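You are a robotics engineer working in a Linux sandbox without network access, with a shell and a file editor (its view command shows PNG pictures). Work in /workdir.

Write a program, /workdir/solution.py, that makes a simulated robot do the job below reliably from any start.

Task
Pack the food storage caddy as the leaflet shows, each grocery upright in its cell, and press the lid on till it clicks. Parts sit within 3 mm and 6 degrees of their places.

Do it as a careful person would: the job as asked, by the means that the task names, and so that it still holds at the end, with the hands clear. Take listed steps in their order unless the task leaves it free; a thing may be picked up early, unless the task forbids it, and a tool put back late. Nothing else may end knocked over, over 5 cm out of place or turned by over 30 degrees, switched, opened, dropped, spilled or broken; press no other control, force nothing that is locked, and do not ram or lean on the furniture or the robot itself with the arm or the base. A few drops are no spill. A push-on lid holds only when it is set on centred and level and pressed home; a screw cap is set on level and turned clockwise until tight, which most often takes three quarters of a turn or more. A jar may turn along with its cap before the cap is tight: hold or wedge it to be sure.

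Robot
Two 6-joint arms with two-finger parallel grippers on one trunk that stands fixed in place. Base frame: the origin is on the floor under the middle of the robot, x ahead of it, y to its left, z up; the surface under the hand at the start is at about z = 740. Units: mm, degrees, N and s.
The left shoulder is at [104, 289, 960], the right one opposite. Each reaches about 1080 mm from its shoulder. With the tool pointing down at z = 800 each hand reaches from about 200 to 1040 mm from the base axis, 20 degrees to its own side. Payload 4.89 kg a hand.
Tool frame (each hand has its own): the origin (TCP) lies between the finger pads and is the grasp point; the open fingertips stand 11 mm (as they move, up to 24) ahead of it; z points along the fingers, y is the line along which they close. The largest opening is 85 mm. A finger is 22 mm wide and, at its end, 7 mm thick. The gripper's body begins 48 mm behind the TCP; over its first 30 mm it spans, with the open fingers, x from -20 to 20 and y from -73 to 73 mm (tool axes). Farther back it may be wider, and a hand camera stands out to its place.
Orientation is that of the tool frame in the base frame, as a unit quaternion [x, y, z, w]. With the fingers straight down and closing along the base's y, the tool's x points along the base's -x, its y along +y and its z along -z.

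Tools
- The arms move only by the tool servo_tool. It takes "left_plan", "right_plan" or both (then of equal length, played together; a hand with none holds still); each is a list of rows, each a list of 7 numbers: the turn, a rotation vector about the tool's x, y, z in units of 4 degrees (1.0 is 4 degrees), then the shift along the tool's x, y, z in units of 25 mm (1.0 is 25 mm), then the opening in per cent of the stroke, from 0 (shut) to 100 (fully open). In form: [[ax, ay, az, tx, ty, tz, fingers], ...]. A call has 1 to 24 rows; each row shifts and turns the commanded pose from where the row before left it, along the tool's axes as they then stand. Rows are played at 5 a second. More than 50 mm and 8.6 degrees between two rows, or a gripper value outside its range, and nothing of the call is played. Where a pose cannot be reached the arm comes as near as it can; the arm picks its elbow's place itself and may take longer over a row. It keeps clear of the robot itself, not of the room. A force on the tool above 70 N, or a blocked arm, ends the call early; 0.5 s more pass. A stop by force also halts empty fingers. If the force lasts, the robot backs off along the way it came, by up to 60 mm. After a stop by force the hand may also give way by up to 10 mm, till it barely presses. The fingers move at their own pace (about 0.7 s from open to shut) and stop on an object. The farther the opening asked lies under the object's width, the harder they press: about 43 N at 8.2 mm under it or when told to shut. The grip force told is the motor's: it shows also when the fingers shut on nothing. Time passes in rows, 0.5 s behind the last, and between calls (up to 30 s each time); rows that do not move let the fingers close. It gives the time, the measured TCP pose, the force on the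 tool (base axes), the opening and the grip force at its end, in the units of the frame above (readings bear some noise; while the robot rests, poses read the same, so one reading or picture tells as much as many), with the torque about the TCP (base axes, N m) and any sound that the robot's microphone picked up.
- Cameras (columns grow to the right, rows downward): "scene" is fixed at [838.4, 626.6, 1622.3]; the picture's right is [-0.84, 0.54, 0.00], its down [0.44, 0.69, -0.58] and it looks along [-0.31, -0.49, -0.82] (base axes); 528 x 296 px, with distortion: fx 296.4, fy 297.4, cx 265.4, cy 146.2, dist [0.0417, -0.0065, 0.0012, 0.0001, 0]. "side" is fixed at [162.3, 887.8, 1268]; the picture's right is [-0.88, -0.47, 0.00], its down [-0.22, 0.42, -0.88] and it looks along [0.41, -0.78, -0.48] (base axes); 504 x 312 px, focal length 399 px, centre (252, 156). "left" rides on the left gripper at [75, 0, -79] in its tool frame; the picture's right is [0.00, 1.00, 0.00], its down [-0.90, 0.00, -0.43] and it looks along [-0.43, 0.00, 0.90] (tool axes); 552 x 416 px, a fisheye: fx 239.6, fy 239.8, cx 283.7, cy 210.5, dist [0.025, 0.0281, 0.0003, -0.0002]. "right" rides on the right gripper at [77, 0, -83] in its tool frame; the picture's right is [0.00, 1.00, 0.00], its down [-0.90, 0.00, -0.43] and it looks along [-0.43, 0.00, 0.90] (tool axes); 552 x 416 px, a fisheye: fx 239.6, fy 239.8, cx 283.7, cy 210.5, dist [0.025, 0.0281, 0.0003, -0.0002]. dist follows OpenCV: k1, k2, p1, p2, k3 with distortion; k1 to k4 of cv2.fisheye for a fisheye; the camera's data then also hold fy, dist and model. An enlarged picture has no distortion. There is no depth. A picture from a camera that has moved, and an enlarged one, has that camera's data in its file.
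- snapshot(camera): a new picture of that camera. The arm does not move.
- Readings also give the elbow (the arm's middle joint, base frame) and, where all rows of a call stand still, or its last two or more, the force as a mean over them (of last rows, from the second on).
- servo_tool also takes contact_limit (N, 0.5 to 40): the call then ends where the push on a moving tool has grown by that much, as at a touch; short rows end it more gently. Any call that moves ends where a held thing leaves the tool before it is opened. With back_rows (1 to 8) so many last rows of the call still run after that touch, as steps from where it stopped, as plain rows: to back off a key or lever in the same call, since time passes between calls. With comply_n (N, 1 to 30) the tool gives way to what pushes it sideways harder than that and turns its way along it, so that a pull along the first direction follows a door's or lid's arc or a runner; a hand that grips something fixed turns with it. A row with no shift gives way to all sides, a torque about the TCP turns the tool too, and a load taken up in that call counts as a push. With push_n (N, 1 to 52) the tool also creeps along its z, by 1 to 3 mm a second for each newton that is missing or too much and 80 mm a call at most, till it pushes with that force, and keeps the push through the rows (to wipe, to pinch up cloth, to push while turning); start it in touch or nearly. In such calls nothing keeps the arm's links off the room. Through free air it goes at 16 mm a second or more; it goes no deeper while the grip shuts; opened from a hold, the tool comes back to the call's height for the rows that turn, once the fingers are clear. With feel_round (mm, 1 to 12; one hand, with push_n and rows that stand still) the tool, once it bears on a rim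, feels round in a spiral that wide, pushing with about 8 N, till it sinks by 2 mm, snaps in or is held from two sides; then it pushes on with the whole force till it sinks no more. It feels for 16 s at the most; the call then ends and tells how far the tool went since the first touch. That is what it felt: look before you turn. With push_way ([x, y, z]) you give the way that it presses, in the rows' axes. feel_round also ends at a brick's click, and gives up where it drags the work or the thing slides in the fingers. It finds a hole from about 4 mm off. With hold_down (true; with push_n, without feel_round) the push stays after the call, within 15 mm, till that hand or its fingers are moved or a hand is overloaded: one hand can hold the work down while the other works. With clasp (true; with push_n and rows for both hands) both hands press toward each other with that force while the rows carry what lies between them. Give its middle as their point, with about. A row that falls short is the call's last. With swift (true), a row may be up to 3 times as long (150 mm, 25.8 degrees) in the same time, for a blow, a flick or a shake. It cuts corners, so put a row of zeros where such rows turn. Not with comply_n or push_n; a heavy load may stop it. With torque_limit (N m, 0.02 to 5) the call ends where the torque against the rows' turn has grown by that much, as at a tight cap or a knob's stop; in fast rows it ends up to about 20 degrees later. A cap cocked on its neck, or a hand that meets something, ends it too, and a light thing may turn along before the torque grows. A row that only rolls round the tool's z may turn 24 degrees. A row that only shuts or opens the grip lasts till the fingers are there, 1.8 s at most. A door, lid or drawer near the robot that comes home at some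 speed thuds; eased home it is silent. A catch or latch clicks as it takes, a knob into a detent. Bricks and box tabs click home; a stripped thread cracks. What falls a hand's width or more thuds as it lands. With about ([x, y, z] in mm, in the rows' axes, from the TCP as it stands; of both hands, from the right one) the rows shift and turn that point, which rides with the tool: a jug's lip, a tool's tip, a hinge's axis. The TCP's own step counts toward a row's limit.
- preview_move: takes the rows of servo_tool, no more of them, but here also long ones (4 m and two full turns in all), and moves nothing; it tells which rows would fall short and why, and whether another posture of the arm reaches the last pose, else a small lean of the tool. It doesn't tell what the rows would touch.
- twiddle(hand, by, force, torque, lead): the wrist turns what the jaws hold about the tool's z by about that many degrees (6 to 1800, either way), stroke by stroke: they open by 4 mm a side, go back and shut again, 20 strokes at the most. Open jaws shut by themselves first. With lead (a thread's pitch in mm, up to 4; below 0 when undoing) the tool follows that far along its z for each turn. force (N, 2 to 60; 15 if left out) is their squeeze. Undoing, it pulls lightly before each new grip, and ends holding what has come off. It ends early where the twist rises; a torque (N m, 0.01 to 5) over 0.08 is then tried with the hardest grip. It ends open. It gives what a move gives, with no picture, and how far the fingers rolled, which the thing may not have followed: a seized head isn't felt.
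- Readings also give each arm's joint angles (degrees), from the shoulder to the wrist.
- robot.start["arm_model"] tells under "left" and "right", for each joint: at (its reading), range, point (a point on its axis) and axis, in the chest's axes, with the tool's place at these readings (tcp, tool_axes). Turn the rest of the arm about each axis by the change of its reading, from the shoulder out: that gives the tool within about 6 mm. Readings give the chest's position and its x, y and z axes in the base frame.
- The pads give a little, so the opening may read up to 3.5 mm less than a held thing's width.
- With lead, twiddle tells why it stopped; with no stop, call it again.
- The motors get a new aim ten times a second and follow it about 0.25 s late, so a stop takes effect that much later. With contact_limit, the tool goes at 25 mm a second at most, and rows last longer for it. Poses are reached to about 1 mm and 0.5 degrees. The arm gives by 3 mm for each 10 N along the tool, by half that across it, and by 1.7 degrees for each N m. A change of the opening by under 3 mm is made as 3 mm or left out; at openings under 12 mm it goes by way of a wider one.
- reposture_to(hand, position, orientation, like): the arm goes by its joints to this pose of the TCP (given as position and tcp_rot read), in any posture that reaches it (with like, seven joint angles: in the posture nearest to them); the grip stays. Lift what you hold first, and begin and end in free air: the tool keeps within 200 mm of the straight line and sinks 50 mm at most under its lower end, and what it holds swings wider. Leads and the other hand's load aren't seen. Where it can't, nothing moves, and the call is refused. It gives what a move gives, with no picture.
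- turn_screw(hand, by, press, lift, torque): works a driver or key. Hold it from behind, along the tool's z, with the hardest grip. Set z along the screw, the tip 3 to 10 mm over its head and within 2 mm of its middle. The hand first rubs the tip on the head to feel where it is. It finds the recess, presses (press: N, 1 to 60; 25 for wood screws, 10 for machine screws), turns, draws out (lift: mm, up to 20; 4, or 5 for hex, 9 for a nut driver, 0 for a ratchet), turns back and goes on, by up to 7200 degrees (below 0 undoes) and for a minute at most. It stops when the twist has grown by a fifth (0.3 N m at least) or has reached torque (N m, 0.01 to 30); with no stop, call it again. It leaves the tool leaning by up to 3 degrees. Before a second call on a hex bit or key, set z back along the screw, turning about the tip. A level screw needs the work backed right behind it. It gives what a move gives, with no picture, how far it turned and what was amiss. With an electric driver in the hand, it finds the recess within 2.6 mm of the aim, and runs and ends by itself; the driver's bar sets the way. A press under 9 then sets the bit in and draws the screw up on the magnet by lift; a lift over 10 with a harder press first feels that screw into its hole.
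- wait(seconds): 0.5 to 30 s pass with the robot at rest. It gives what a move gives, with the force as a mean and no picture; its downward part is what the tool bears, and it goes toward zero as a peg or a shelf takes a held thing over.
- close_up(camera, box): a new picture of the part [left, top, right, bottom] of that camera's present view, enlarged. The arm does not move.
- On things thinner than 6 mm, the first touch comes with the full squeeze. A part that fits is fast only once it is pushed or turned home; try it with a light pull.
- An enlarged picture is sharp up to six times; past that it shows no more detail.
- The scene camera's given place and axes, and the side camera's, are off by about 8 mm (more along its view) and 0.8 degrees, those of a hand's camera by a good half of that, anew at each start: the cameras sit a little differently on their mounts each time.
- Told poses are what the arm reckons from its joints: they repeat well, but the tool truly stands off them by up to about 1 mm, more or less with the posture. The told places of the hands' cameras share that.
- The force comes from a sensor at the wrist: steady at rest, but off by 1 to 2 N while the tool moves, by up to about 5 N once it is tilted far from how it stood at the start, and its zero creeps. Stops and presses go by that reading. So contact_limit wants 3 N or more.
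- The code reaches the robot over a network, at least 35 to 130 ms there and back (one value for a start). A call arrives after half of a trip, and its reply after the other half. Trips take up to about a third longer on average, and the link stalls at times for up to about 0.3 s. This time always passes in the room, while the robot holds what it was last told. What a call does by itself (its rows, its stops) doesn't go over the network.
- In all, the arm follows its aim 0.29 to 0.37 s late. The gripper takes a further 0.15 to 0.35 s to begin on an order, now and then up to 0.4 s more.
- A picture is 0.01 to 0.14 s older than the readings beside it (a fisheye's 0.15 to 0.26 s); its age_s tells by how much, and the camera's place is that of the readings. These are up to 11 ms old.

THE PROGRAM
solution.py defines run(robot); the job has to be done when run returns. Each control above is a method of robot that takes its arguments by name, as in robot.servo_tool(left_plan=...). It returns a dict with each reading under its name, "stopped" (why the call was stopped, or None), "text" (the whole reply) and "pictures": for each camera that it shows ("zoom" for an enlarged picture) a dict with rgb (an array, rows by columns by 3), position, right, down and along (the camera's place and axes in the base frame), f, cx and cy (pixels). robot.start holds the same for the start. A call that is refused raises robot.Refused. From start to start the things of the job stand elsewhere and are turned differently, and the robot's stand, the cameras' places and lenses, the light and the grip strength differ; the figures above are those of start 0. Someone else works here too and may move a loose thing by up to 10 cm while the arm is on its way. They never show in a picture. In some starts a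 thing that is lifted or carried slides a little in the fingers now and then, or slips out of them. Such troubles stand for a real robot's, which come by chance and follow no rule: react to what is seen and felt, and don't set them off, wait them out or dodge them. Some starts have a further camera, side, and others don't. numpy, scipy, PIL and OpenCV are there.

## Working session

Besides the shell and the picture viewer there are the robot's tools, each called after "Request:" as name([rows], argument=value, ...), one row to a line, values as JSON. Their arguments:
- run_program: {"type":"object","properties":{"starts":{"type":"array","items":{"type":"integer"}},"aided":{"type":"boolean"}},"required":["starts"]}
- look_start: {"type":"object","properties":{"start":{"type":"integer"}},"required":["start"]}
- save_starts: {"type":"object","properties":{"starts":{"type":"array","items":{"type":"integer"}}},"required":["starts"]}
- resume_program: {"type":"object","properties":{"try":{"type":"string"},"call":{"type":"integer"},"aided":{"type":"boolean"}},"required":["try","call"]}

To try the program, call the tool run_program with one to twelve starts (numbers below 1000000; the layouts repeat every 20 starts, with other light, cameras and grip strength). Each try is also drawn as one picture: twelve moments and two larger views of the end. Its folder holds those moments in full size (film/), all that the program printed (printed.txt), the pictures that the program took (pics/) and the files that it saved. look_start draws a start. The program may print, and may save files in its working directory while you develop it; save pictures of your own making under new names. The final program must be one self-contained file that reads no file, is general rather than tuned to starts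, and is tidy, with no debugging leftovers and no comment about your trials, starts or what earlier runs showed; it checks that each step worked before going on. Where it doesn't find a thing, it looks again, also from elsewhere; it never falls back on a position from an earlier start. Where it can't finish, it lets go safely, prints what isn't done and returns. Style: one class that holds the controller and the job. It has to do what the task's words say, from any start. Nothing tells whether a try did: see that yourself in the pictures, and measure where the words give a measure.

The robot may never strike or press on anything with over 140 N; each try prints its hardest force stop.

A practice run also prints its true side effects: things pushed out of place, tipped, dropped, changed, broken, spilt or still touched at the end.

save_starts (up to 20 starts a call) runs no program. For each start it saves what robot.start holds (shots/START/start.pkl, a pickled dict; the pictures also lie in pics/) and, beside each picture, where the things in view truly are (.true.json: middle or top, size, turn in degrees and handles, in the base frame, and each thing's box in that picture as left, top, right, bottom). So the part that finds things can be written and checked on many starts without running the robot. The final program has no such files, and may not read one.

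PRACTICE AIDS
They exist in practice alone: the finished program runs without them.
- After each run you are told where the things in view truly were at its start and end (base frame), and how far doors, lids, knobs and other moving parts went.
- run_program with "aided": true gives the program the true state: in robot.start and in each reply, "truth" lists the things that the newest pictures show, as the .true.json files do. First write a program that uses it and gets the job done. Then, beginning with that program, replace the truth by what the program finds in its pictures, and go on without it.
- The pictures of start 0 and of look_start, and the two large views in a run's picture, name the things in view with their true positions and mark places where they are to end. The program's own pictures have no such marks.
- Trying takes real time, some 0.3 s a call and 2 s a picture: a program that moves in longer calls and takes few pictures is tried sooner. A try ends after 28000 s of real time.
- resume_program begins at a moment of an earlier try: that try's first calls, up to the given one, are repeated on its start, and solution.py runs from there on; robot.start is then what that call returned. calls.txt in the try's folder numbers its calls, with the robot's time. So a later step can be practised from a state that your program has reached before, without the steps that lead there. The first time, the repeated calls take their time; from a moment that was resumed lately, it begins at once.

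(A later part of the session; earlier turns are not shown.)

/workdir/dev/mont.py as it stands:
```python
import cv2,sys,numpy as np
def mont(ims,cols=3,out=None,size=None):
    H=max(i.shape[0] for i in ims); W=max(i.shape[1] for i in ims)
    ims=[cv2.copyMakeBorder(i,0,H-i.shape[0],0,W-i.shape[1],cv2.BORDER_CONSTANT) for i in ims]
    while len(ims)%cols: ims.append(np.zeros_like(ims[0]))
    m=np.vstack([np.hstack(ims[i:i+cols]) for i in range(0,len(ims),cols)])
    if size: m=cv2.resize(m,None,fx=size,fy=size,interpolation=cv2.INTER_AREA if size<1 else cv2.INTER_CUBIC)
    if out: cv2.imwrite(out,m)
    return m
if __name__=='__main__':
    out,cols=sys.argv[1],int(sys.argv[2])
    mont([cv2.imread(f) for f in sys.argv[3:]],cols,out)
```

Request:
run_program(starts=[0,6,4], aided=true)

```text
start 0: the program ran to its end; ended at 88 s after 91 calls; force stops 0; side effects: none; picture: runs/003_start0/film.png
truly, at the start (base frame, mm): storage caddy middle [510.0, 126.0, 770.0], turned -90.0 degrees; long partition middle [741.0, 366.0, 780.0], turned -100.0 degrees; short partition middle [707.0, 372.0, 780.0], turned -100.0 degrees; short partition middle [672.0, 378.0, 780.0], turned -100.0 degrees; tomato paste can middle [374.0, -102.0, 783.0], turned -31.0 degrees; tomato paste can middle [708.0, 162.0, 783.0], turned 86.0 degrees; saltine stack middle [538.0, -113.0, 783.0], turned 111.0 degrees; saltine stack middle [639.0, 64.0, 783.0], turned -75.0 degrees; salsa jar middle [671.0, -156.0, 780.0], turned -50.0 degrees; salsa jar middle [758.0, -187.0, 780.0], turned 96.0 degrees; caddy lid middle [444.0, 375.0, 777.0], turned 79.0 degrees; hot sauce bottle middle [637.0, 543.0, 799.0], turned -105.0 degrees; medium sauce bottle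 middle [555.0, 543.0, 799.0], turned -115.0 degrees; mild sauce bottle middle [719.0, 543.0, 799.0], turned -80.0 degrees; medium sauce bottle middle [637.0, 625.0, 799.0], turned -30.0 degrees; mild sauce bottle middle [555.0, 625.0, 799.0], turned -55.0 degrees
truly, at the end (base frame, mm): storage caddy middle [510.0, 126.0, 770.0], turned -90.0 degrees; long partition middle [741.0, 366.0, 780.0], turned -100.0 degrees; short partition middle [707.0, 372.0, 780.0], turned -100.0 degrees; short partition middle [672.0, 378.0, 780.0], turned -100.0 degrees; tomato paste can middle [374.0, -102.0, 783.0], turned -31.0 degrees; tomato paste can middle [708.0, 162.0, 783.0], turned 86.0 degrees; saltine stack middle [538.0, -113.0, 783.0], turned 111.0 degrees; saltine stack middle [639.0, 64.0, 783.0], turned -75.0 degrees; salsa jar middle [671.0, -156.0, 780.0], turned -50.0 degrees; salsa jar middle [758.0, -187.0, 780.0], turned 96.0 degrees; caddy lid middle [444.0, 375.0, 777.0], turned 79.0 degrees; medium sauce bottle middle [555.0, 543.0, 799.0], turned -115.0 degrees; price ticket middle [482.0, 547.0, 770.0], turned -90.0 degrees; mild sauce bottle middle [555.0, 625.0, 799.0], turned -55.0 degrees; price ticket middle [482.0, 625.0, 770.0], turned -90.0 degrees; yellow mailer left back ear middle [456.0, -513.0, 741.0], turned to 0.0 degrees (shut 90.0, open 0.0)
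truly, parts that move: yellow mailer left back ear turns from 90 (shut) to 0 (open) degrees: 0 at the start, 0 to 0 on the way, 0 at the end; yellow mailer left outer wall turns from 90 (shut) to 0 (open) degrees: 0 at the start, 0 to 0 on the way, 0 at the end; yellow mailer left wall top turns from 90 (shut) to 0 (open) degrees: 0 at the start, 0 to 0 on the way, 0 at the end; yellow mailer left lid wing turns from 90 (shut) to 0 (open) degrees: 0 at the start, 0 to 0 on the way, 0 at the end
61.1, 248.1, 893.9] [-0.298, 0.946, -0.038, -0.125] [0.4, 0.7, -1.4]
left -> [ 583.   220.  1065.9] at [ 582.3  220.6 1066. ] rot err [0.34 0.   0.  ] F [0.3, -0.2, -0.1] T [0.03, 0.04, 0.0] w 85.3 None t 48.7
    49.8 [582.5, 220.7, 1065.7] [0.0, 1.0, -0.004, 0.0] [0.5, 0.5, -0.1]
left -> [ 450.  500. 1100.] at [ 449.8  500.3 1100.3] rot err [ 0.23 -0.34  0.  ] F [1.1, 0.5, 0.6] T [-0.04, 0.16, 0.02] w 85.3 None t 52.0
    53.1 [450.0, 500.2, 1100.3] [0.0, 1.0, 0.001, 0.001] [1.0, 0.2, 0.5]
right -> [ 607.  -120.   979.1] at [ 607.4 -120.1  977.5] rot err [0.23 0.11 0.  ] F [-0.2, -0.1, 0.4] T [0.01, -0.04, 0.0] w 85.3 None t 56.5
    57.6 [607.4, -120.3, 977.6] [0.0, 1.0, -0.002, -0.001] [-0.4, 0.1, 0.1]
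right -> [ 615.6 -107.8  979.1] at [ 615.6 -108.3  979. ] rot err [ 0.13  0.19 -0.11] F [-0.2, 0.0, -0.2] T [-0.01, -0.03, 0.0] w 85.3 None t 60.3
    61.4 [615.5, -108.3, 979.1] [0.571, 0.821, 0.0, -0.002] [-0.1, 0.3, -0.2]
right -> [ 615.6 -132.2  979.1] at [ 615.6 -131.9  978.9] rot err [-0.03 -0.16 -0.05] F [-0.1, 0.5, -0.2] T [-0.06, 0.0, 0.01] w 85.3 None t 65.8
    66.9 [615.7, -132.0, 979.0] [-0.573, 0.82, 0.001, 0.001] [0.1, 0.5, -0.4]
right -> [ 709.3 -120.   962.2] at [ 709.  -120.8  963.2] rot err [ 0.12 -0.04  0.5 ] F [0.2, 0.0, 0.6] T [0.01, 0.0, -0.06] w 85.3 None t 69.8
    70.9 [709.0, -120.7, 963.0] [0.003, 0.976, -0.001, -0.216] [0.4, 0.1, 0.5]
right -> [ 526.  -120.   960.2] at [ 525.8 -120.8  958.9] rot err [-0.23 -0.04  0.04] F [-0.1, -0.6, -0.7] T [0.06, -0.04, 0.04] w 85.3 None t 73.2
    74.2 [525.9, -120.7, 959.0] [0.0, 0.985, 0.002, 0.174] [-0.2, -0.6, -0.6]
right -> [ 660.9 -148.7  894.3] at [ 661.9 -148.1  894.8] rot err [0.41 0.05 0.02] F [0.4, 0.2, 0.6] T [-0.05, 0.04, -0.01] w 85.3 None t 76.5
    77.6 [661.9, -148.0, 894.7] [0.297, 0.946, 0.036, -0.124] [0.5, 0.3, 0.5]
right -> [660.9 -91.3 894.3] at [660.8 -91.2 894.9] rot err [ 0.2  -0.24 -0.2 ] F [-0.1, 0.6, 0.5] T [-0.06, -0.04, 0.0] w 85.3 None t 80.3
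    81.4 [660.7, -91.1, 895.0] [-0.3, 0.945, -0.039, -0.122] [-0.2, 0.2, 0.4]
right -> [ 583.  -120.  1065.9] at [ 582.4 -120.1 1065.5] rot err [-0.11 -0.11  0.23] F [0.2, 0.1, -0.3] T [-0.02, 0.04, 0.0] w 85.3 None t 83.3
    84.4 [582.1, -119.8, 1065.1] [0.001, 1.0, 0.001, -0.001] [0.0, 0.3, 0.1]
right -> [ 450. -500. 1100.] at [ 449.7 -499.5 1100.3] rot err [-0.46  0.    0.11] F [-0.1, 0.1, -0.5] T [-0.01, 0.02, -0.01] w 85.3 None t 87.0
    88.1 [449.9, -499.6, 1100.3] [0.001, 1.0, 0.002, -0.001] [-0.1, -0.2, -0.5]

start 6: the program ran to its end; ended at 84 s after 91 calls; force stops 0; side effects: none; picture: runs/003_start6/film.png
truly, at the start (base frame, mm): storage caddy middle [800.0, -71.0, 770.0], turned -99.0 degrees; long partition middle [904.0, 226.0, 780.0], turned -89.0 degrees; short partition middle [869.0, 226.0, 780.0], turned -89.0 degrees; short partition middle [834.0, 225.0, 780.0], turned -89.0 degrees; tomato paste can middle [684.0, 111.0, 783.0], turned -156.0 degrees; tomato paste can middle [922.0, -266.0, 783.0], turned -63.0 degrees; saltine stack middle [597.0, -339.0, 783.0], turned -75.0 degrees; saltine stack middle [626.0, 9.0, 783.0], turned 6.0 degrees; salsa jar middle [692.0, -253.0, 780.0], turned 144.0 degrees; salsa jar middle [573.0, -180.0, 780.0], turned 75.0 degrees; caddy lid middle [601.0, 270.0, 777.0], turned -168.0 degrees; medium sauce bottle middle [705.0, 443.0, 799.0], turned -115.0 degrees; sardine tin middle [662.0, -435.0, 750.0], turned -2.0 degrees; price ticket middle [632.0, 447.0, 770.0], turned -90.0 degrees; hot sauce bottle middle [787.0, 443.0, 799.0], turned -105.0 degrees; mild sauce bottle middle [705.0, 525.0, 799.0], turned -55.0 degrees
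truly, at the end (base frame, mm): storage caddy middle [800.0, -71.0, 770.0], turned -99.0 degrees; long partition middle [904.0, 226.0, 780.0], turned -89.0 degrees; short partition middle [869.0, 226.0, 780.0], turned -89.0 degrees; short partition middle [834.0, 225.0, 780.0], turned -89.0 degrees; tomato paste can middle [684.0, 111.0, 783.0], turned -156.0 degrees; tomato paste can middle [922.0, -266.0, 783.0], turned -63.0 degrees; saltine stack middle [597.0, -339.0, 783.0], turned -75.0 degrees; saltine stack middle [626.0, 9.0, 783.0], turned 6.0 degrees; salsa jar middle [692.0, -253.0, 780.0], turned 144.0 degrees; salsa jar middle [573.0, -180.0, 780.0], turned 75.0 degrees; caddy lid middle [601.0, 270.0, 777.0], turned -168.0 degrees; yellow mailer left inner wall middle [514.0, -536.0, 741.0], turned to 0.0 degrees (shut 90.0, open 0.0); yellow mailer left wall top middle [514.0, -570.0, 741.0], turned to 0.0 degrees (shut 90.0, open 0.0); price ticket middle [632.0, 525.0, 770.0], turned -90.0 degrees; yellow mailer left front ear middle [422.0, -613.0, 741.0], turned to -0.0 degrees (shut 90.0, open 0.0); price ticket middle [632.0, 447.0, 770.0], turned -90.0 degrees
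truly, parts that move: yellow mailer left inner wall turns from 90 (shut) to 0 (open) degrees: 0 at the start, 0 to 0 on the way, 0 at the end; yellow mailer left wall top turns from 90 (shut) to 0 (open) degrees: 0 at the start, 0 to 0 on the way, 0 at the end; yellow mailer left front ear turns from 90 (shut) to 0 (open) degrees: -0 at the start, -0 to -0 on the way, -0 at the end
8.7, 895.1] [-0.298, 0.946, -0.039, -0.124] [0.4, -1.0, 0.6]
left -> [ 583.   220.  1065.9] at [ 582.1  220.4 1065.2] rot err [-0.23  0.    0.23] F [-0.1, 0.2, -0.4] T [-0.01, 0.02, -0.01] w 85.2 None t 44.5
    45.6 [582.6, 220.0, 1065.4] [0.002, 1.0, 0.001, 0.0] [0.4, 0.0, -0.4]
left -> [ 450.  500. 1100.] at [ 449.1  499.1 1100.2] rot err [ 0.34  0.   -0.34] F [0.1, 0.1, 0.0] T [0.01, 0.01, -0.01] w 85.2 None t 47.7
    48.8 [449.4, 499.1, 1100.2] [-0.003, 1.0, -0.001, -0.002] [0.2, 0.3, -0.1]
right -> [ 607.  -120.   979.1] at [ 606.4 -120.5  976.5] rot err [0.34 0.11 0.  ] F [-0.4, 0.0, 0.4] T [0.0, -0.06, -0.01] w 85.2 None t 51.9
    52.9 [606.3, -120.7, 976.7] [0.0, 1.0, -0.003, -0.001] [0.0, -0.2, 0.5]
right -> [ 615.6 -107.8  979.1] at [ 616.1 -108.   979.5] rot err [0.16 0.03 0.05] F [-0.1, 0.0, -0.1] T [-0.03, -0.02, 0.0] w 85.2 None t 55.5
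    56.5 [616.0, -108.1, 979.6] [0.573, 0.82, -0.001, -0.001] [-0.2, -0.2, 0.1]
right -> [ 615.6 -132.2  979.1] at [ 615.4 -132.2  978.8] rot err [-0.19 -0.13 -0.05] F [0.3, 0.0, 0.3] T [0.0, 0.04, 0.0] w 85.2 None t 60.9
    62.0 [615.5, -132.3, 978.9] [-0.574, 0.819, 0.002, 0.0] [0.1, 0.3, 0.2]
right -> [ 709.3 -120.   962.2] at [ 709.1 -120.5  963.5] rot err [ 0.31 -0.04  0.19] F [-1.0, 0.1, 0.8] T [-0.03, -0.19, 0.02] w 85.2 None t 64.7
    65.8 [709.5, -120.7, 963.0] [0.0, 0.976, -0.003, -0.216] [-1.3, 0.4, 0.8]
right -> [ 526.  -120.   960.2] at [ 526.9 -119.2  958.7] rot err [-0.36 -0.17 -0.05] F [0.2, -0.2, -0.3] T [0.01, 0.01, 0.0] w 85.2 None t 68.6
    69.6 [526.9, -119.2, 958.7] [-0.001, 0.984, 0.003, 0.175] [-0.2, -0.2, -0.2]
right -> [ 660.9 -148.7  894.3] at [ 660.1 -149.6  894.4] rot err [-0.   -0.06  0.11] F [-0.4, -0.3, 0.1] T [0.02, -0.07, -0.01] w 85.2 None t 72.7
    73.8 [660.1, -149.6, 894.5] [0.299, 0.945, 0.039, -0.124] [-0.4, -0.3, 0.1]
right -> [660.9 -91.3 894.3] at [661.2 -91.7 895.6] rot err [-0.02  0.05 -0.23] F [0.0, 0.0, 0.6] T [0.01, -0.04, 0.0] w 85.2 None t 76.3
    77.4 [661.0, -91.6, 895.5] [-0.299, 0.945, -0.038, -0.125] [-0.1, 0.1, 0.7]
right -> [ 583.  -120.  1065.9] at [ 582.7 -119.1 1065.2] rot err [-0.11 -0.11  0.11] F [0.3, 0.2, -0.7] T [-0.05, 0.02, 0.0] w 85.2 None t 79.2
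    80.2 [582.4, -119.1, 1065.8] [0.001, 1.0, 0.001, 0.002] [0.1, -0.1, 0.0]
right -> [ 450. -500. 1100.] at [ 449.4 -499.1 1100.4] rot err [-0.23 -0.23  0.11] F [0.2, 0.0, 0.1] T [-0.02, 0.0, 0.01] w 85.2 None t 82.9
    84.0 [449.6, -498.9, 1100.5] [0.001, 1.0, 0.001, 0.001] [0.0, -0.1, 0.2]

start 4: the program ran to its end; ended at 84 s after 91 calls; force stops 0; side effects: none; picture: runs/003_start4/film.png
truly, at the start (base frame, mm): storage caddy middle [634.0, 131.0, 770.0], turned 4.0 degrees; long partition middle [753.0, 330.0, 780.0], turned -96.0 degrees; short partition middle [718.0, 333.0, 780.0], turned -96.0 degrees; short partition middle [684.0, 337.0, 780.0], turned -96.0 degrees; tomato paste can middle [535.0, -156.0, 783.0], turned 5.0 degrees; tomato paste can middle [317.0, -27.0, 783.0], turned -125.0 degrees; saltine stack middle [532.0, -64.0, 783.0], turned 127.0 degrees; saltine stack middle [443.0, -83.0, 783.0], turned -34.0 degrees; salsa jar middle [668.0, -235.0, 780.0], turned 43.0 degrees; salsa jar middle [625.0, -68.0, 780.0], turned 171.0 degrees; caddy lid middle [459.0, 351.0, 777.0], turned -52.0 degrees; sardine tin middle [512.0, -335.0, 750.0], turned -2.0 degrees; hot sauce bottle middle [637.0, 543.0, 799.0], turned -105.0 degrees; mild sauce bottle middle [719.0, 543.0, 799.0], turned -80.0 degrees; partition block middle [717.0, 334.0, 748.0], turned -96.0 degrees; medium sauce bottle middle [555.0, 543.0, 799.0], turned -115.0 degrees
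truly, at the end (base frame, mm): storage caddy middle [634.0, 131.0, 770.0], turned 4.0 degrees; long partition middle [753.0, 330.0, 780.0], turned -96.0 degrees; short partition middle [718.0, 333.0, 780.0], turned -96.0 degrees; short partition middle [684.0, 337.0, 780.0], turned -96.0 degrees; tomato paste can middle [535.0, -156.0, 783.0], turned 5.0 degrees; tomato paste can middle [317.0, -27.0, 783.0], turned -125.0 degrees; saltine stack middle [532.0, -64.0, 783.0], turned 127.0 degrees; saltine stack middle [443.0, -83.0, 783.0], turned -34.0 degrees; salsa jar middle [668.0, -235.0, 780.0], turned 43.0 degrees; salsa jar middle [625.0, -68.0, 780.0], turned 171.0 degrees; caddy lid middle [459.0, 351.0, 777.0], turned -52.0 degrees; medium sauce bottle middle [555.0, 543.0, 799.0], turned -115.0 degrees; price ticket middle [482.0, 547.0, 770.0], turned -90.0 degrees; mild sauce bottle middle [555.0, 625.0, 799.0], turned -55.0 degrees; price ticket middle [482.0, 625.0, 770.0], turned -90.0 degrees; yellow mailer left back ear middle [456.0, -513.0, 741.0], turned to 0.0 degrees (shut 90.0, open 0.0)
truly, parts that move: yellow mailer left back ear turns from 90 (shut) to 0 (open) degrees: 0 at the start, 0 to 0 on the way, 0 at the end; yellow mailer left outer wall turns from 90 (shut) to 0 (open) degrees: 0 at the start, 0 to 0 on the way, 0 at the end; yellow mailer left wall top turns from 90 (shut) to 0 (open) degrees: 0 at the start, 0 to 0 on the way, 0 at the end; yellow mailer left lid wing turns from 90 (shut) to 0 (open) degrees: 0 at the start, 0 to 0 on the way, 0 at the end
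, 895.0] [-0.296, 0.946, -0.038, -0.125] [0.3, 0.3, 0.4]
left -> [ 583.   220.  1065.9] at [ 583.   220.5 1065.1] rot err [ 0.23 -0.23 -0.23] F [0.1, 0.1, 0.2] T [-0.03, 0.05, 0.01] w 85.1 None t 44.5
    45.5 [583.1, 220.4, 1065.3] [-0.002, 1.0, -0.002, 0.001] [0.0, 0.1, 0.0]
left -> [ 450.  500. 1100.] at [ 450.4  500.2 1100.3] rot err [ 0.11 -0.11  0.23] F [0.0, 0.1, 0.2] T [-0.01, -0.01, 0.01] w 85.1 None t 47.8
    48.9 [450.5, 500.4, 1100.3] [0.001, 1.0, 0.0, 0.0] [0.1, 0.0, -0.3]
right -> [ 607.  -120.   979.1] at [ 606.4 -119.9  977. ] rot err [0.23 0.11 0.  ] F [-0.6, -0.2, 0.3] T [0.02, -0.11, 0.0] w 85.1 None t 52.0
    53.2 [606.4, -120.2, 977.2] [0.0, 1.0, -0.002, -0.001] [-0.3, -0.1, 0.3]
right -> [ 615.6 -107.8  979.1] at [ 615.1 -107.8  979.2] rot err [0.23 0.12 0.21] F [-0.1, 0.2, 0.6] T [-0.03, -0.06, 0.02] w 85.1 None t 55.9
    57.0 [615.2, -108.0, 979.4] [0.575, 0.818, -0.001, -0.002] [-0.1, 0.0, 0.2]
right -> [ 615.6 -132.2  979.1] at [ 616.4 -132.3  979.4] rot err [ 0.07 -0.09 -0.3 ] F [-0.3, 0.5, -0.2] T [-0.06, -0.03, 0.01] w 85.1 None t 61.4
    62.5 [616.4, -132.3, 979.4] [-0.576, 0.818, -0.001, 0.0] [-0.5, 0.6, -0.2]
right -> [ 709.3 -120.   962.2] at [ 709.6 -120.7  962.3] rot err [-0.09 -0.04 -0.14] F [-0.5, -0.3, 1.7] T [0.0, -0.17, 0.02] w 85.1 None t 65.3
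    66.4 [709.5, -120.7, 962.1] [-0.002, 0.976, 0.0, -0.216] [-0.4, -0.3, 1.9]
right -> [ 526.  -120.   960.2] at [ 526.5 -119.   960.5] rot err [ 0.23 -0.04 -0.04] F [0.4, 0.7, -0.6] T [-0.09, 0.01, -0.03] w 85.1 None t 69.4
    70.4 [526.6, -119.0, 960.4] [0.0, 0.985, -0.002, 0.174] [0.3, 0.8, -0.9]
right -> [ 660.9 -148.7  894.3] at [ 660.9 -148.5  894.1] rot err [0.02 0.05 0.23] F [-0.4, 0.2, 0.7] T [-0.03, -0.08, 0.02] w 85.1 None t 72.8
    73.8 [660.8, -148.7, 893.7] [0.299, 0.945, 0.04, -0.125] [-0.5, -0.2, 0.7]
right -> [660.9 -91.3 894.3] at [661.  -91.4 894.4] rot err [ 0.22  0.01 -0.09] F [0.1, -0.2, 1.4] T [0.04, -0.01, 0.01] w 85.1 None t 76.5
    77.5 [661.0, -91.5, 894.6] [-0.299, 0.945, -0.04, -0.123] [-0.1, -0.2, 1.2]
right -> [ 583.  -120.  1065.9] at [ 582.4 -121.2 1065.4] rot err [-0.34  0.    0.  ] F [-0.2, 0.3, 0.1] T [-0.03, -0.04, -0.01] w 85.1 None t 79.4
    80.5 [582.5, -121.1, 1065.4] [-0.001, 1.0, 0.003, -0.001] [-0.1, 0.3, -0.1]
right -> [ 450. -500. 1100.] at [ 449.5 -499.6 1100.7] rot err [-0.23 -0.11 -0.11] F [-0.4, 0.1, 0.2] T [-0.03, -0.05, 0.01] w 85.1 None t 83.1
    84.2 [449.8, -499.7, 1100.8] [-0.001, 1.0, 0.0, 0.0] [0.0, 0.4, 0.3]
```

```bash
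cd /workdir; head -16 runs/003_start0/printed.txt; head -16 runs/003_start6/printed.txt;  python3 - <<'E'
import sys,pickle; sys.path.insert(0,'/workdir/dev')
from mont import *
log=pickle.load(open('/workdir/runs/003_start6/log.pkl','rb'))
ims=[list(r['pictures'].values())[0]['rgb'][...,::-1] for h,t,b,r in log if h=='left' and b is not None]
mont(ims,4,'/workdir/v/a.png',0.75)
E
```

```text
right -> [ 450. -500. 1100.] at [ 449.  -500.2 1100.1] rot err [-0.23 -0.11  0.  ] F [0.3, 0.4, -0.4] T [-0.06, 0.06, 0.0] w 85.3 None t 2.7
left -> [ 600.  200. 1000.] at [ 600.3  200.3 1000.3] rot err [0. 0. 0.] F [0.1, 0.3, 0.3] T [-0.03, 0.01, 0.01] w 85.3 None t 5.5
    6.6 [600.3, 200.2, 1000.3] [0.0, 1.0, 0.0, 0.0] [-0.1, 0.2, 0.4]
    7.7 [600.3, 200.2, 1000.3] [0.0, 1.0, 0.0, 0.0] [0.1, -0.2, 0.4]
    8.7 [600.3, 200.2, 1000.3] [0.0, 1.0, 0.0, 0.0] [0.0, 0.0, 0.4]
    10.1 [600.3, 200.2, 1000.3] [0.0, 1.0, 0.0, 0.0] [0.0, 0.2, 0.3]
    11.2 [600.3, 200.2, 1000.3] [0.0, 1.0, 0.0, 0.0] [0.0, 0.2, 0.2]
    12.3 [600.3, 200.2, 1000.3] [0.0, 1.0, 0.0, 0.0] [-0.1, 0.1, 0.4]
    14.0 [599.7, 200.7, 1000.7] [0.0, 1.0, 0.0, 0.0] [0.0, 0.1, 0.5]
    14.9 [599.0, 200.0, 1000.4] [0.0, 1.0, 0.0, 0.0] [0.9, 0.2, 0.4]
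    15.8 [599.0, 200.0, 1000.5] [0.0, 1.0, 0.0, 0.0] [1.0, 0.4, 0.7]
    16.7 [599.0, 200.0, 1000.4] [0.0, 1.0, 0.0, 0.0] [0.7, 0.3, 0.1]
    17.6 [599.0, 200.0, 1000.4] [0.0, 1.0, 0.0, 0.0] [0.7, 0.4, 0.4]
    18.5 [598.2, 200.3, 1000.4] [0.004, 1.0, 0.0, 0.0] [0.4, -0.4, 0.3]
    19.6 [598.3, 200.2, 1000.4] [0.004, 1.0, 0.0, 0.0] [0.2, 0.1, 0.5]
left -> [607.  220.  979.1] at [605.  219.8 978.8] rot err [0.11 0.11 0.46] F [0.0, -0.5, -0.2] T [0.1, -0.01, 0.01] w 85.3 None t 20.5
right -> [ 450. -500. 1100.] at [ 449.5 -499.4 1100.5] rot err [-0.23 -0.23  0.  ] F [0.1, 0.3, 0.0] T [-0.08, 0.05, 0.01] w 85.2 None t 2.3
left -> [ 600.  200. 1000.] at [599.8 199.9 999.2] rot err [-0.11  0.    0.  ] F [-0.1, 0.3, 0.7] T [-0.04, 0.02, 0.0] w 85.2 None t 3.7
    4.8 [599.8, 200.0, 999.5] [0.0, 1.0, 0.0, 0.0] [0.0, 0.4, 0.5]
    5.8 [599.8, 200.0, 999.4] [0.0, 1.0, 0.0, 0.0] [0.1, 0.4, 0.7]
    6.9 [599.8, 200.0, 999.4] [0.0, 1.0, 0.0, 0.0] [0.1, 0.7, 0.7]
    7.9 [599.8, 200.0, 999.4] [0.0, 1.0, 0.0, 0.0] [0.0, 0.5, 0.2]
    9.0 [599.8, 200.0, 999.5] [0.0, 1.0, 0.0, 0.0] [0.0, 0.2, 0.5]
    10.0 [599.8, 200.0, 999.5] [0.0, 1.0, 0.0, 0.0] [0.1, 0.5, 0.5]
    10.8 [599.8, 200.0, 999.5] [0.0, 1.0, 0.0, 0.0] [0.0, 0.5, 0.7]
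    11.7 [599.0, 199.6, 999.4] [0.0, 1.0, 0.0, 0.0] [0.1, 0.3, 0.3]
    12.6 [599.0, 199.6, 999.5] [0.0, 1.0, 0.0, 0.0] [0.5, 0.4, 0.7]
    13.4 [598.2, 200.4, 999.6] [0.0, 1.0, 0.0, 0.0] [0.1, 0.3, 0.3]
    14.3 [598.2, 200.3, 999.7] [0.0, 1.0, 0.0, 0.0] [0.5, 0.2, 0.2]
    15.1 [597.4, 199.9, 999.4] [0.004, 1.0, 0.0, 0.0] [0.0, 0.0, 0.3]
    16.2 [597.5, 199.9, 999.4] [0.004, 1.0, 0.0, 0.0] [0.1, 0.0, 0.3]
left -> [607.  220.  979.1] at [605.  219.7 979.7] rot err [0.11 0.   0.46] F [-0.2, -0.3, 0.3] T [0.04, 0.0, -0.01] w 85.2 None t 17.0
```

View /workdir/v/a.png

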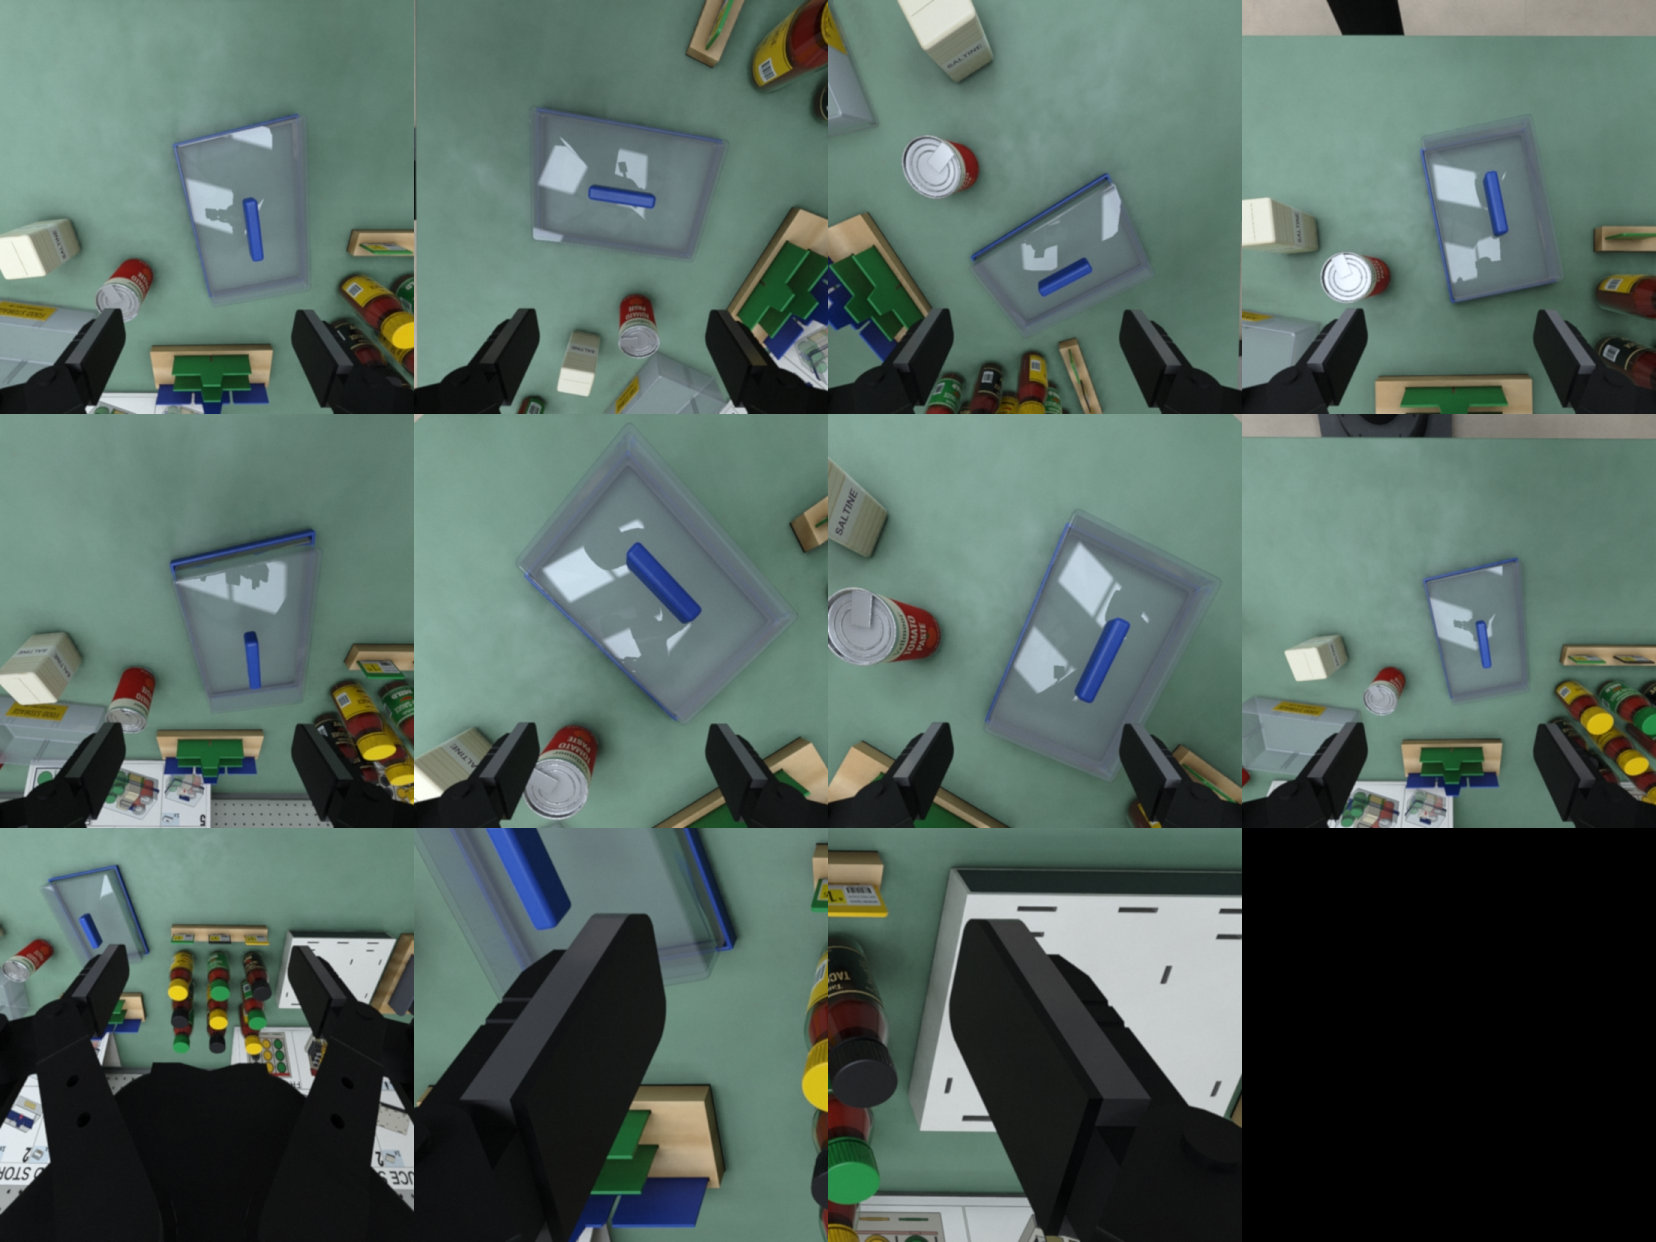

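View /workdir/runs/003_start0/film.png

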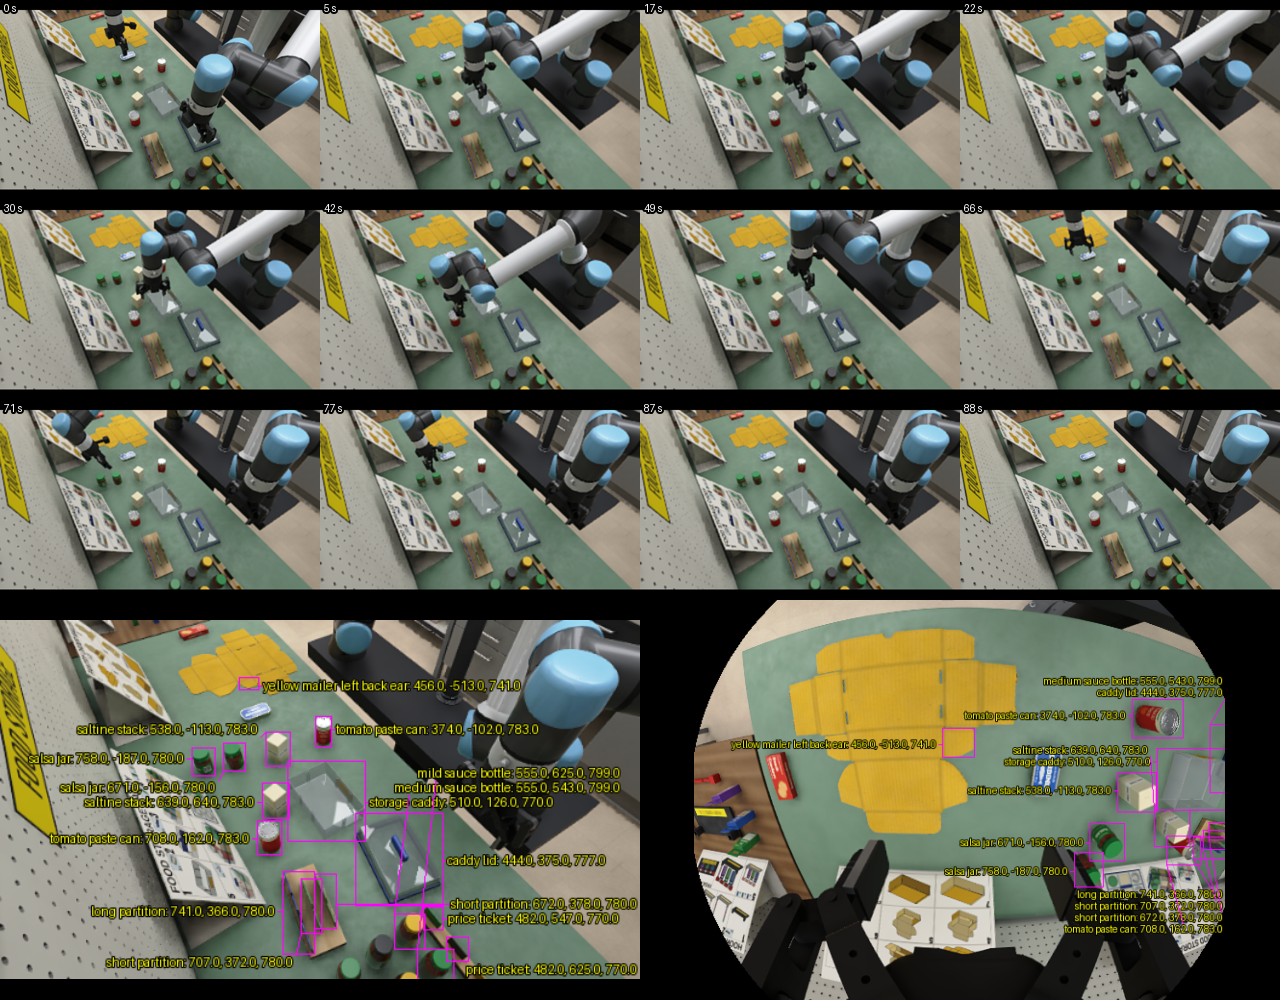

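```bash
cd /workdir; cat > dev/ba.py <<'E'
import numpy as np, cv2, pickle, sys, time
from scipy.spatial.transform import Rotation as Rot
from scipy.optimize import least_squares
class View:
    def __init__(s,pic,off=0.0):
        s.pic=pic; s.rgb=pic['rgb']; s.f=pic['f']; s.fy=pic.get('fy',s.f); s.cx=pic['cx']+off; s.cy=pic['cy']+off
        s.fish=pic.get('model')=='fisheye'; s.dist=np.array(pic['dist'][:4]) if s.fish else None
        M=np.array([pic['right'],pic['down'],pic['along']]).T
        s.R0=Rot.from_matrix(M).as_matrix(); s.p0=np.array(pic['position'],float)
        s.set(np.zeros(6))
    def set(s,d):
        s.R=s.R0@Rot.from_rotvec(np.radians(d[3:6])).as_matrix(); s.p=s.p0+s.R0@d[:3]
    def proj(s,X):
        c=(np.asarray(X,float)-s.p)@s.R
        if s.fish:
            r=np.hypot(c[...,0],c[...,1])+1e-9; t=np.arctan2(r,c[...,2]); k=s.dist
            td=t*(1+k[0]*t**2+k[1]*t**4+k[2]*t**6+k[3]*t**8)/r
        else: td=1/np.maximum(c[...,2],1e-3)
        return np.stack([s.cx+s.f*c[...,0]*td,s.cy+s.fy*c[...,1]*td],-1)
    def camray(s,uv):
        uv=np.asarray(uv,float); x=(uv[...,0]-s.cx)/s.f; y=(uv[...,1]-s.cy)/s.fy
        if s.fish:
            r=np.hypot(x,y)+1e-9; t=r.copy(); k=s.dist
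            for _ in range(12): t=t-(t*(1+k[0]*t**2+k[1]*t**4+k[2]*t**6+k[3]*t**8)-r)/(1+3*k[0]*t**2+5*k[1]*t**4+7*k[2]*t**6+9*k[3]*t**8)
            return np.stack([x/r*np.sin(t),y/r*np.sin(t),np.cos(t)],-1)
        d=np.stack([x,y,np.ones_like(x)],-1); return d/np.linalg.norm(d,axis=-1,keepdims=True)
    def ray(s,uv): return s.camray(uv)@s.R.T
    def on(s,uv,z):
        d=s.ray(uv); return s.p+d*((z-s.p[2])/d[...,2])[...,None]
def calib(views,verbose=True):
    sift=cv2.SIFT_create(3000,contrastThreshold=0.015,enable_precise_upscale=True)
    F=[]
    for v in views:
        g=cv2.cvtColor(v.rgb,cv2.COLOR_RGB2GRAY)
        kp,de=sift.detectAndCompute(g,None)
        keep=[i for i,k in enumerate(kp) if k.size<12]
        de=de[keep]; de=np.sqrt(de/de.sum(1,keepdims=True))
        F.append((v.camray(np.array([kp[i].pt for i in keep])),de))
    A=[];Bq=[];I=[];J=[]
    for i in range(len(views)):
        for j in range(i):
            if np.linalg.norm(views[i].p0-views[j].p0)<20: continue
            m=cv2.BFMatcher().knnMatch(F[i][1],F[j][1],k=2)
            for a,b in m:
                if a.distance<0.75*b.distance:
                    A.append(F[i][0][a.queryIdx]);Bq.append(F[j][0][a.trainIdx]);I.append(i);J.append(j)
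    A=np.array(A);Bq=np.array(Bq);I=np.array(I);J=np.array(J)
    R0=np.array([v.R0 for v in views]);P0=np.array([v.p0 for v in views])
    def res(d,full=False):
        R=R0@Rot.from_rotvec(np.radians(d[3:6])).as_matrix(); P=P0+R0@d[:3]
        a=np.einsum('nij,nj->ni',R[I],A); b=np.einsum('nij,nj->ni',R[J],Bq); t=P[J]-P[I]
        n=np.cross(a,b); e=(t*n).sum(1)/np.sqrt((np.cross(t,a)**2).sum(1)+(np.cross(t,b)**2).sum(1))
        if full:
            s=(np.cross(t,b)*n).sum(1)/(n*n).sum(1); return e*400,P[I]+a*s[:,None]
        return e*400
    d=np.zeros(6)
    e,X=res(d,True); k=(abs(e)<20)&(X[:,2]>700)&(X[:,2]<1000)&(np.linalg.norm(X-P0[I],axis=1)>150)&(np.linalg.norm(X-P0[I],axis=1)<700)
    A,Bq,I,J=A[k],Bq[k],I[k],J[k]
    for sc in(4,1,0.4):
        r=least_squares(res,d,loss='cauchy',f_scale=sc); d=r.x
    e=res(d); k=abs(e)<1.5
    cov=np.linalg.inv(r.jac.T@r.jac)*0.3**2
    if verbose: print('n',len(e),k.sum(),'med',np.round(np.median(abs(e[k])),3),'d',np.round(d,2),'sd',np.round(np.sqrt(np.diag(cov)),2))
    return d
if __name__=='__main__':
  for st in (0,6,4):
    log=pickle.load(open(f'/workdir/runs/003_start{st}/log.pkl','rb'))
    for hand in('left','right'):
        print(st,hand)
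        for kind in('fish','zoom'):
            vs=[View(list(r['pictures'].values())[0],-0.5) for h,t,b,r in log if h==hand and t!='fingers' and (b is None)==(kind=='fish')]
            t=time.time(); calib(vs)
E
python3 dev/ba.py
```

```text
0 left
n 1226 1082 med 0.236 d [  1.3    2.77 -16.17   0.48  -0.35   0.27] sd [0.12 0.11 0.28 0.01 0.02 0.04]
n 596 517 med 0.157 d [  1.08   2.58 -17.03   0.46  -0.37   0.41] sd [0.14 0.14 0.43 0.02 0.03 0.08]
0 right
n 1493 1243 med 0.235 d [ 0.18  1.29 -1.5  -0.08  0.39 -0.  ] sd [0.14 0.13 0.25 0.02 0.02 0.03]
n 780 623 med 0.161 d [ 0.21  0.57 -1.49 -0.11  0.4  -0.08] sd [0.16 0.16 0.37 0.02 0.03 0.06]
6 left
n 892 741 med 0.285 d [-0.6   4.98 -0.86  0.1  -0.02 -0.41] sd [0.13 0.14 0.33 0.01 0.02 0.04]
n 703 562 med 0.256 d [-1.05  5.23 -0.45  0.17  0.   -0.4 ] sd [0.16 0.17 0.52 0.03 0.03 0.06]
6 right
n 1215 1016 med 0.272 d [ 4.2  -5.64  3.36  0.23 -0.13  0.25] sd [0.12 0.13 0.31 0.01 0.02 0.04]
n 552 403 med 0.275 d [ 3.88 -5.57  2.33  0.22 -0.12  0.12] sd [0.22 0.19 0.46 0.03 0.05 0.09]
4 left
n 2012 1782 med 0.233 d [ 0.32  1.04 -5.24  0.18 -0.29  0.31] sd [0.08 0.08 0.19 0.01 0.01 0.03]
n 1471 1351 med 0.184 d [ 0.36  0.97 -5.73  0.19 -0.35  0.4 ] sd [0.1  0.09 0.26 0.01 0.02 0.04]
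4 right
n 1230 1018 med 0.254 d [ 6.96  5.54 -5.81 -0.19  0.14  0.22] sd [0.14 0.15 0.23 0.02 0.02 0.03]
n 792 622 med 0.197 d [ 6.64  5.78 -7.6  -0.15  0.19  0.09] sd [0.17 0.16 0.38 0.02 0.03 0.05]
```

```bash
cd /workdir; cat > dev/t1.py <<'E'
import sys; sys.path.insert(0,'dev')
from ba import *
from mont import mont
for s in range(0,20,2):
    st=pickle.load(open(f'shots/{s}/start.pkl','rb'))
    o=''
    for h in('left','right'):
        v=View(st['pictures'][h]); m=st['arm_model'][h]; Rt=np.array(m['tool_axes']).T
        o+=f"{np.round(Rt.T@(v.p-st[h+'_position']),1)} {np.round(Rot.from_matrix(Rt.T@v.R).as_euler('ZYX',degrees=True),2)} f{v.f} {v.cx} {v.cy} | "
    print(s,o)
ims=[]
for st in (0,6,4):
    log=pickle.load(open(f'/workdir/runs/003_start{st}/log.pkl','rb'))
    for hand in('left','right'):
        L=[(View(list(r['pictures'].values())[0],-0.5),t,b,r) for h,t,b,r in log if h==hand]
        d=calib([v for v,t,b,r in L if t!='fingers'])
        Rm=Rot.from_matrix([Rot.from_quat(r[hand+'_tcp_rot']).as_matrix().T@v.R0 for v,t,b,r in L]).mean().as_matrix()
        pm=np.mean([Rm@v.R0.T@(v.p0-r[hand+'_position']) for v,t,b,r in L],0)
        row=[]
        for (v,t,b,r),y0 in zip([l for l in L if l[1]=='fingers'][2:],(-57,33)):
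            v.R0=Rm; v.p0=pm; v.set(d)
            Y,Z=np.meshgrid(y0+np.arange(240)/10,20-np.arange(520)/10)
            uv=v.proj(np.stack([Y*0+11,Y,Z],-1)).astype(np.float32)
            im=cv2.remap(v.rgb[...,::-1],uv[...,0],uv[...,1],cv2.INTER_CUBIC)
            im=(255*(im/255.)**0.5).astype(np.uint8)
            x=int(((-42.5 if y0<0 else 42.5)-y0)*10); im[::4,x]=(0,0,255); im[90,::4]=(0,0,255); im[90+375,::4]=(0,0,255)
            row.append(im)
        ims.append(np.hstack(row))
mont(ims,3,'v/a.png')
E
python3 dev/t1.py
```

```text
0 [ 75.   -0.3 -78.6] [ 9.006e+01  6.000e-02 -2.545e+01] f239.6 283.7 210.5 | [ 76.1   0.5 -82.7] [ 9.006e+01  5.000e-02 -2.545e+01] f239.6 283.7 210.5 | 
2 [ 76.7  -0.  -83. ] [ 8.996e+01  3.000e-02 -2.546e+01] f239.6 283.7 210.5 | [ 76.6   1.1 -82.9] [ 8.996e+01  2.000e-02 -2.546e+01] f239.6 283.7 210.5 | 
4 [ 77.4  -0.2 -82.8] [ 9.002e+01 -9.000e-02 -2.547e+01] f239.6 283.7 210.5 | [ 76.   -0.7 -82.6] [ 9.002e+01 -8.000e-02 -2.545e+01] f239.6 283.7 210.5 | 
6 [ 76.7   0.1 -83. ] [ 8.996e+01  4.000e-02 -2.558e+01] f239.6 283.7 210.5 | [ 77.6  -0.2 -82.7] [ 8.997e+01  4.000e-02 -2.556e+01] f239.6 283.7 210.5 | 
8 [ 76.8   0.1 -83.5] [ 90.05  -0.   -25.45] f239.6 283.7 210.5 | [ 77.9   0.2 -82.7] [ 90.04  -0.   -25.43] f239.6 283.7 210.5 | 
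10 [ 76.7   0.  -83.1] [ 8.992e+01  2.000e-02 -2.545e+01] f239.6 283.7 210.5 | [ 77.7   0.8 -82.7] [ 8.994e+01  4.000e-02 -2.547e+01] f239.6 283.7 210.5 | 
12 [ 76.9  -0.  -83.4] [ 8.998e+01 -1.000e-02 -2.554e+01] f239.6 283.7 210.5 | [ 76.2  -0.8 -82.7] [ 8.995e+01 -1.000e-02 -2.556e+01] f239.6 283.7 210.5 | 
14 [ 76.7   0.  -83. ] [ 9.012e+01  2.000e-02 -2.542e+01] f239.6 283.7 210.5 | [ 77.6   0.2 -82.8] [ 9.011e+01  2.000e-02 -2.544e+01] f239.6 283.7 210.5 | 
16 [ 76.7  -0.2 -83. ] [ 89.99  -0.1  -25.41] f239.6 283.7 210.5 | [ 77.3   0.5 -82.8] [ 90.   -0.1 -25.4] f239.6 283.7 210.5 | 
18 [ 77.  -0. -83.] [ 8.999e+01 -7.000e-02 -2.550e+01] f239.6 283.7 210.5 | [ 76.    0.  -82.7] [ 9.001e+01 -6.000e-02 -2.549e+01] f239.6 283.7 210.5 | 
n 2990 2637 med 0.23 d [  1.17   2.77 -16.32   0.49  -0.36   0.34] sd [0.07 0.07 0.19 0.01 0.01 0.03]Traceback (most recent call last):
  File "/workdir/dev/t1.py", line 17, in <module>
    Rm=Rot.from_matrix([Rot.from_quat(r[hand+'_tcp_rot']).as_matrix().T@v.R0 for v,t,b,r in L]).mean().as_matrix()
                                      ~^^^^^^^^^^^^^^^^^
KeyError: 'left_tcp_rot'
```

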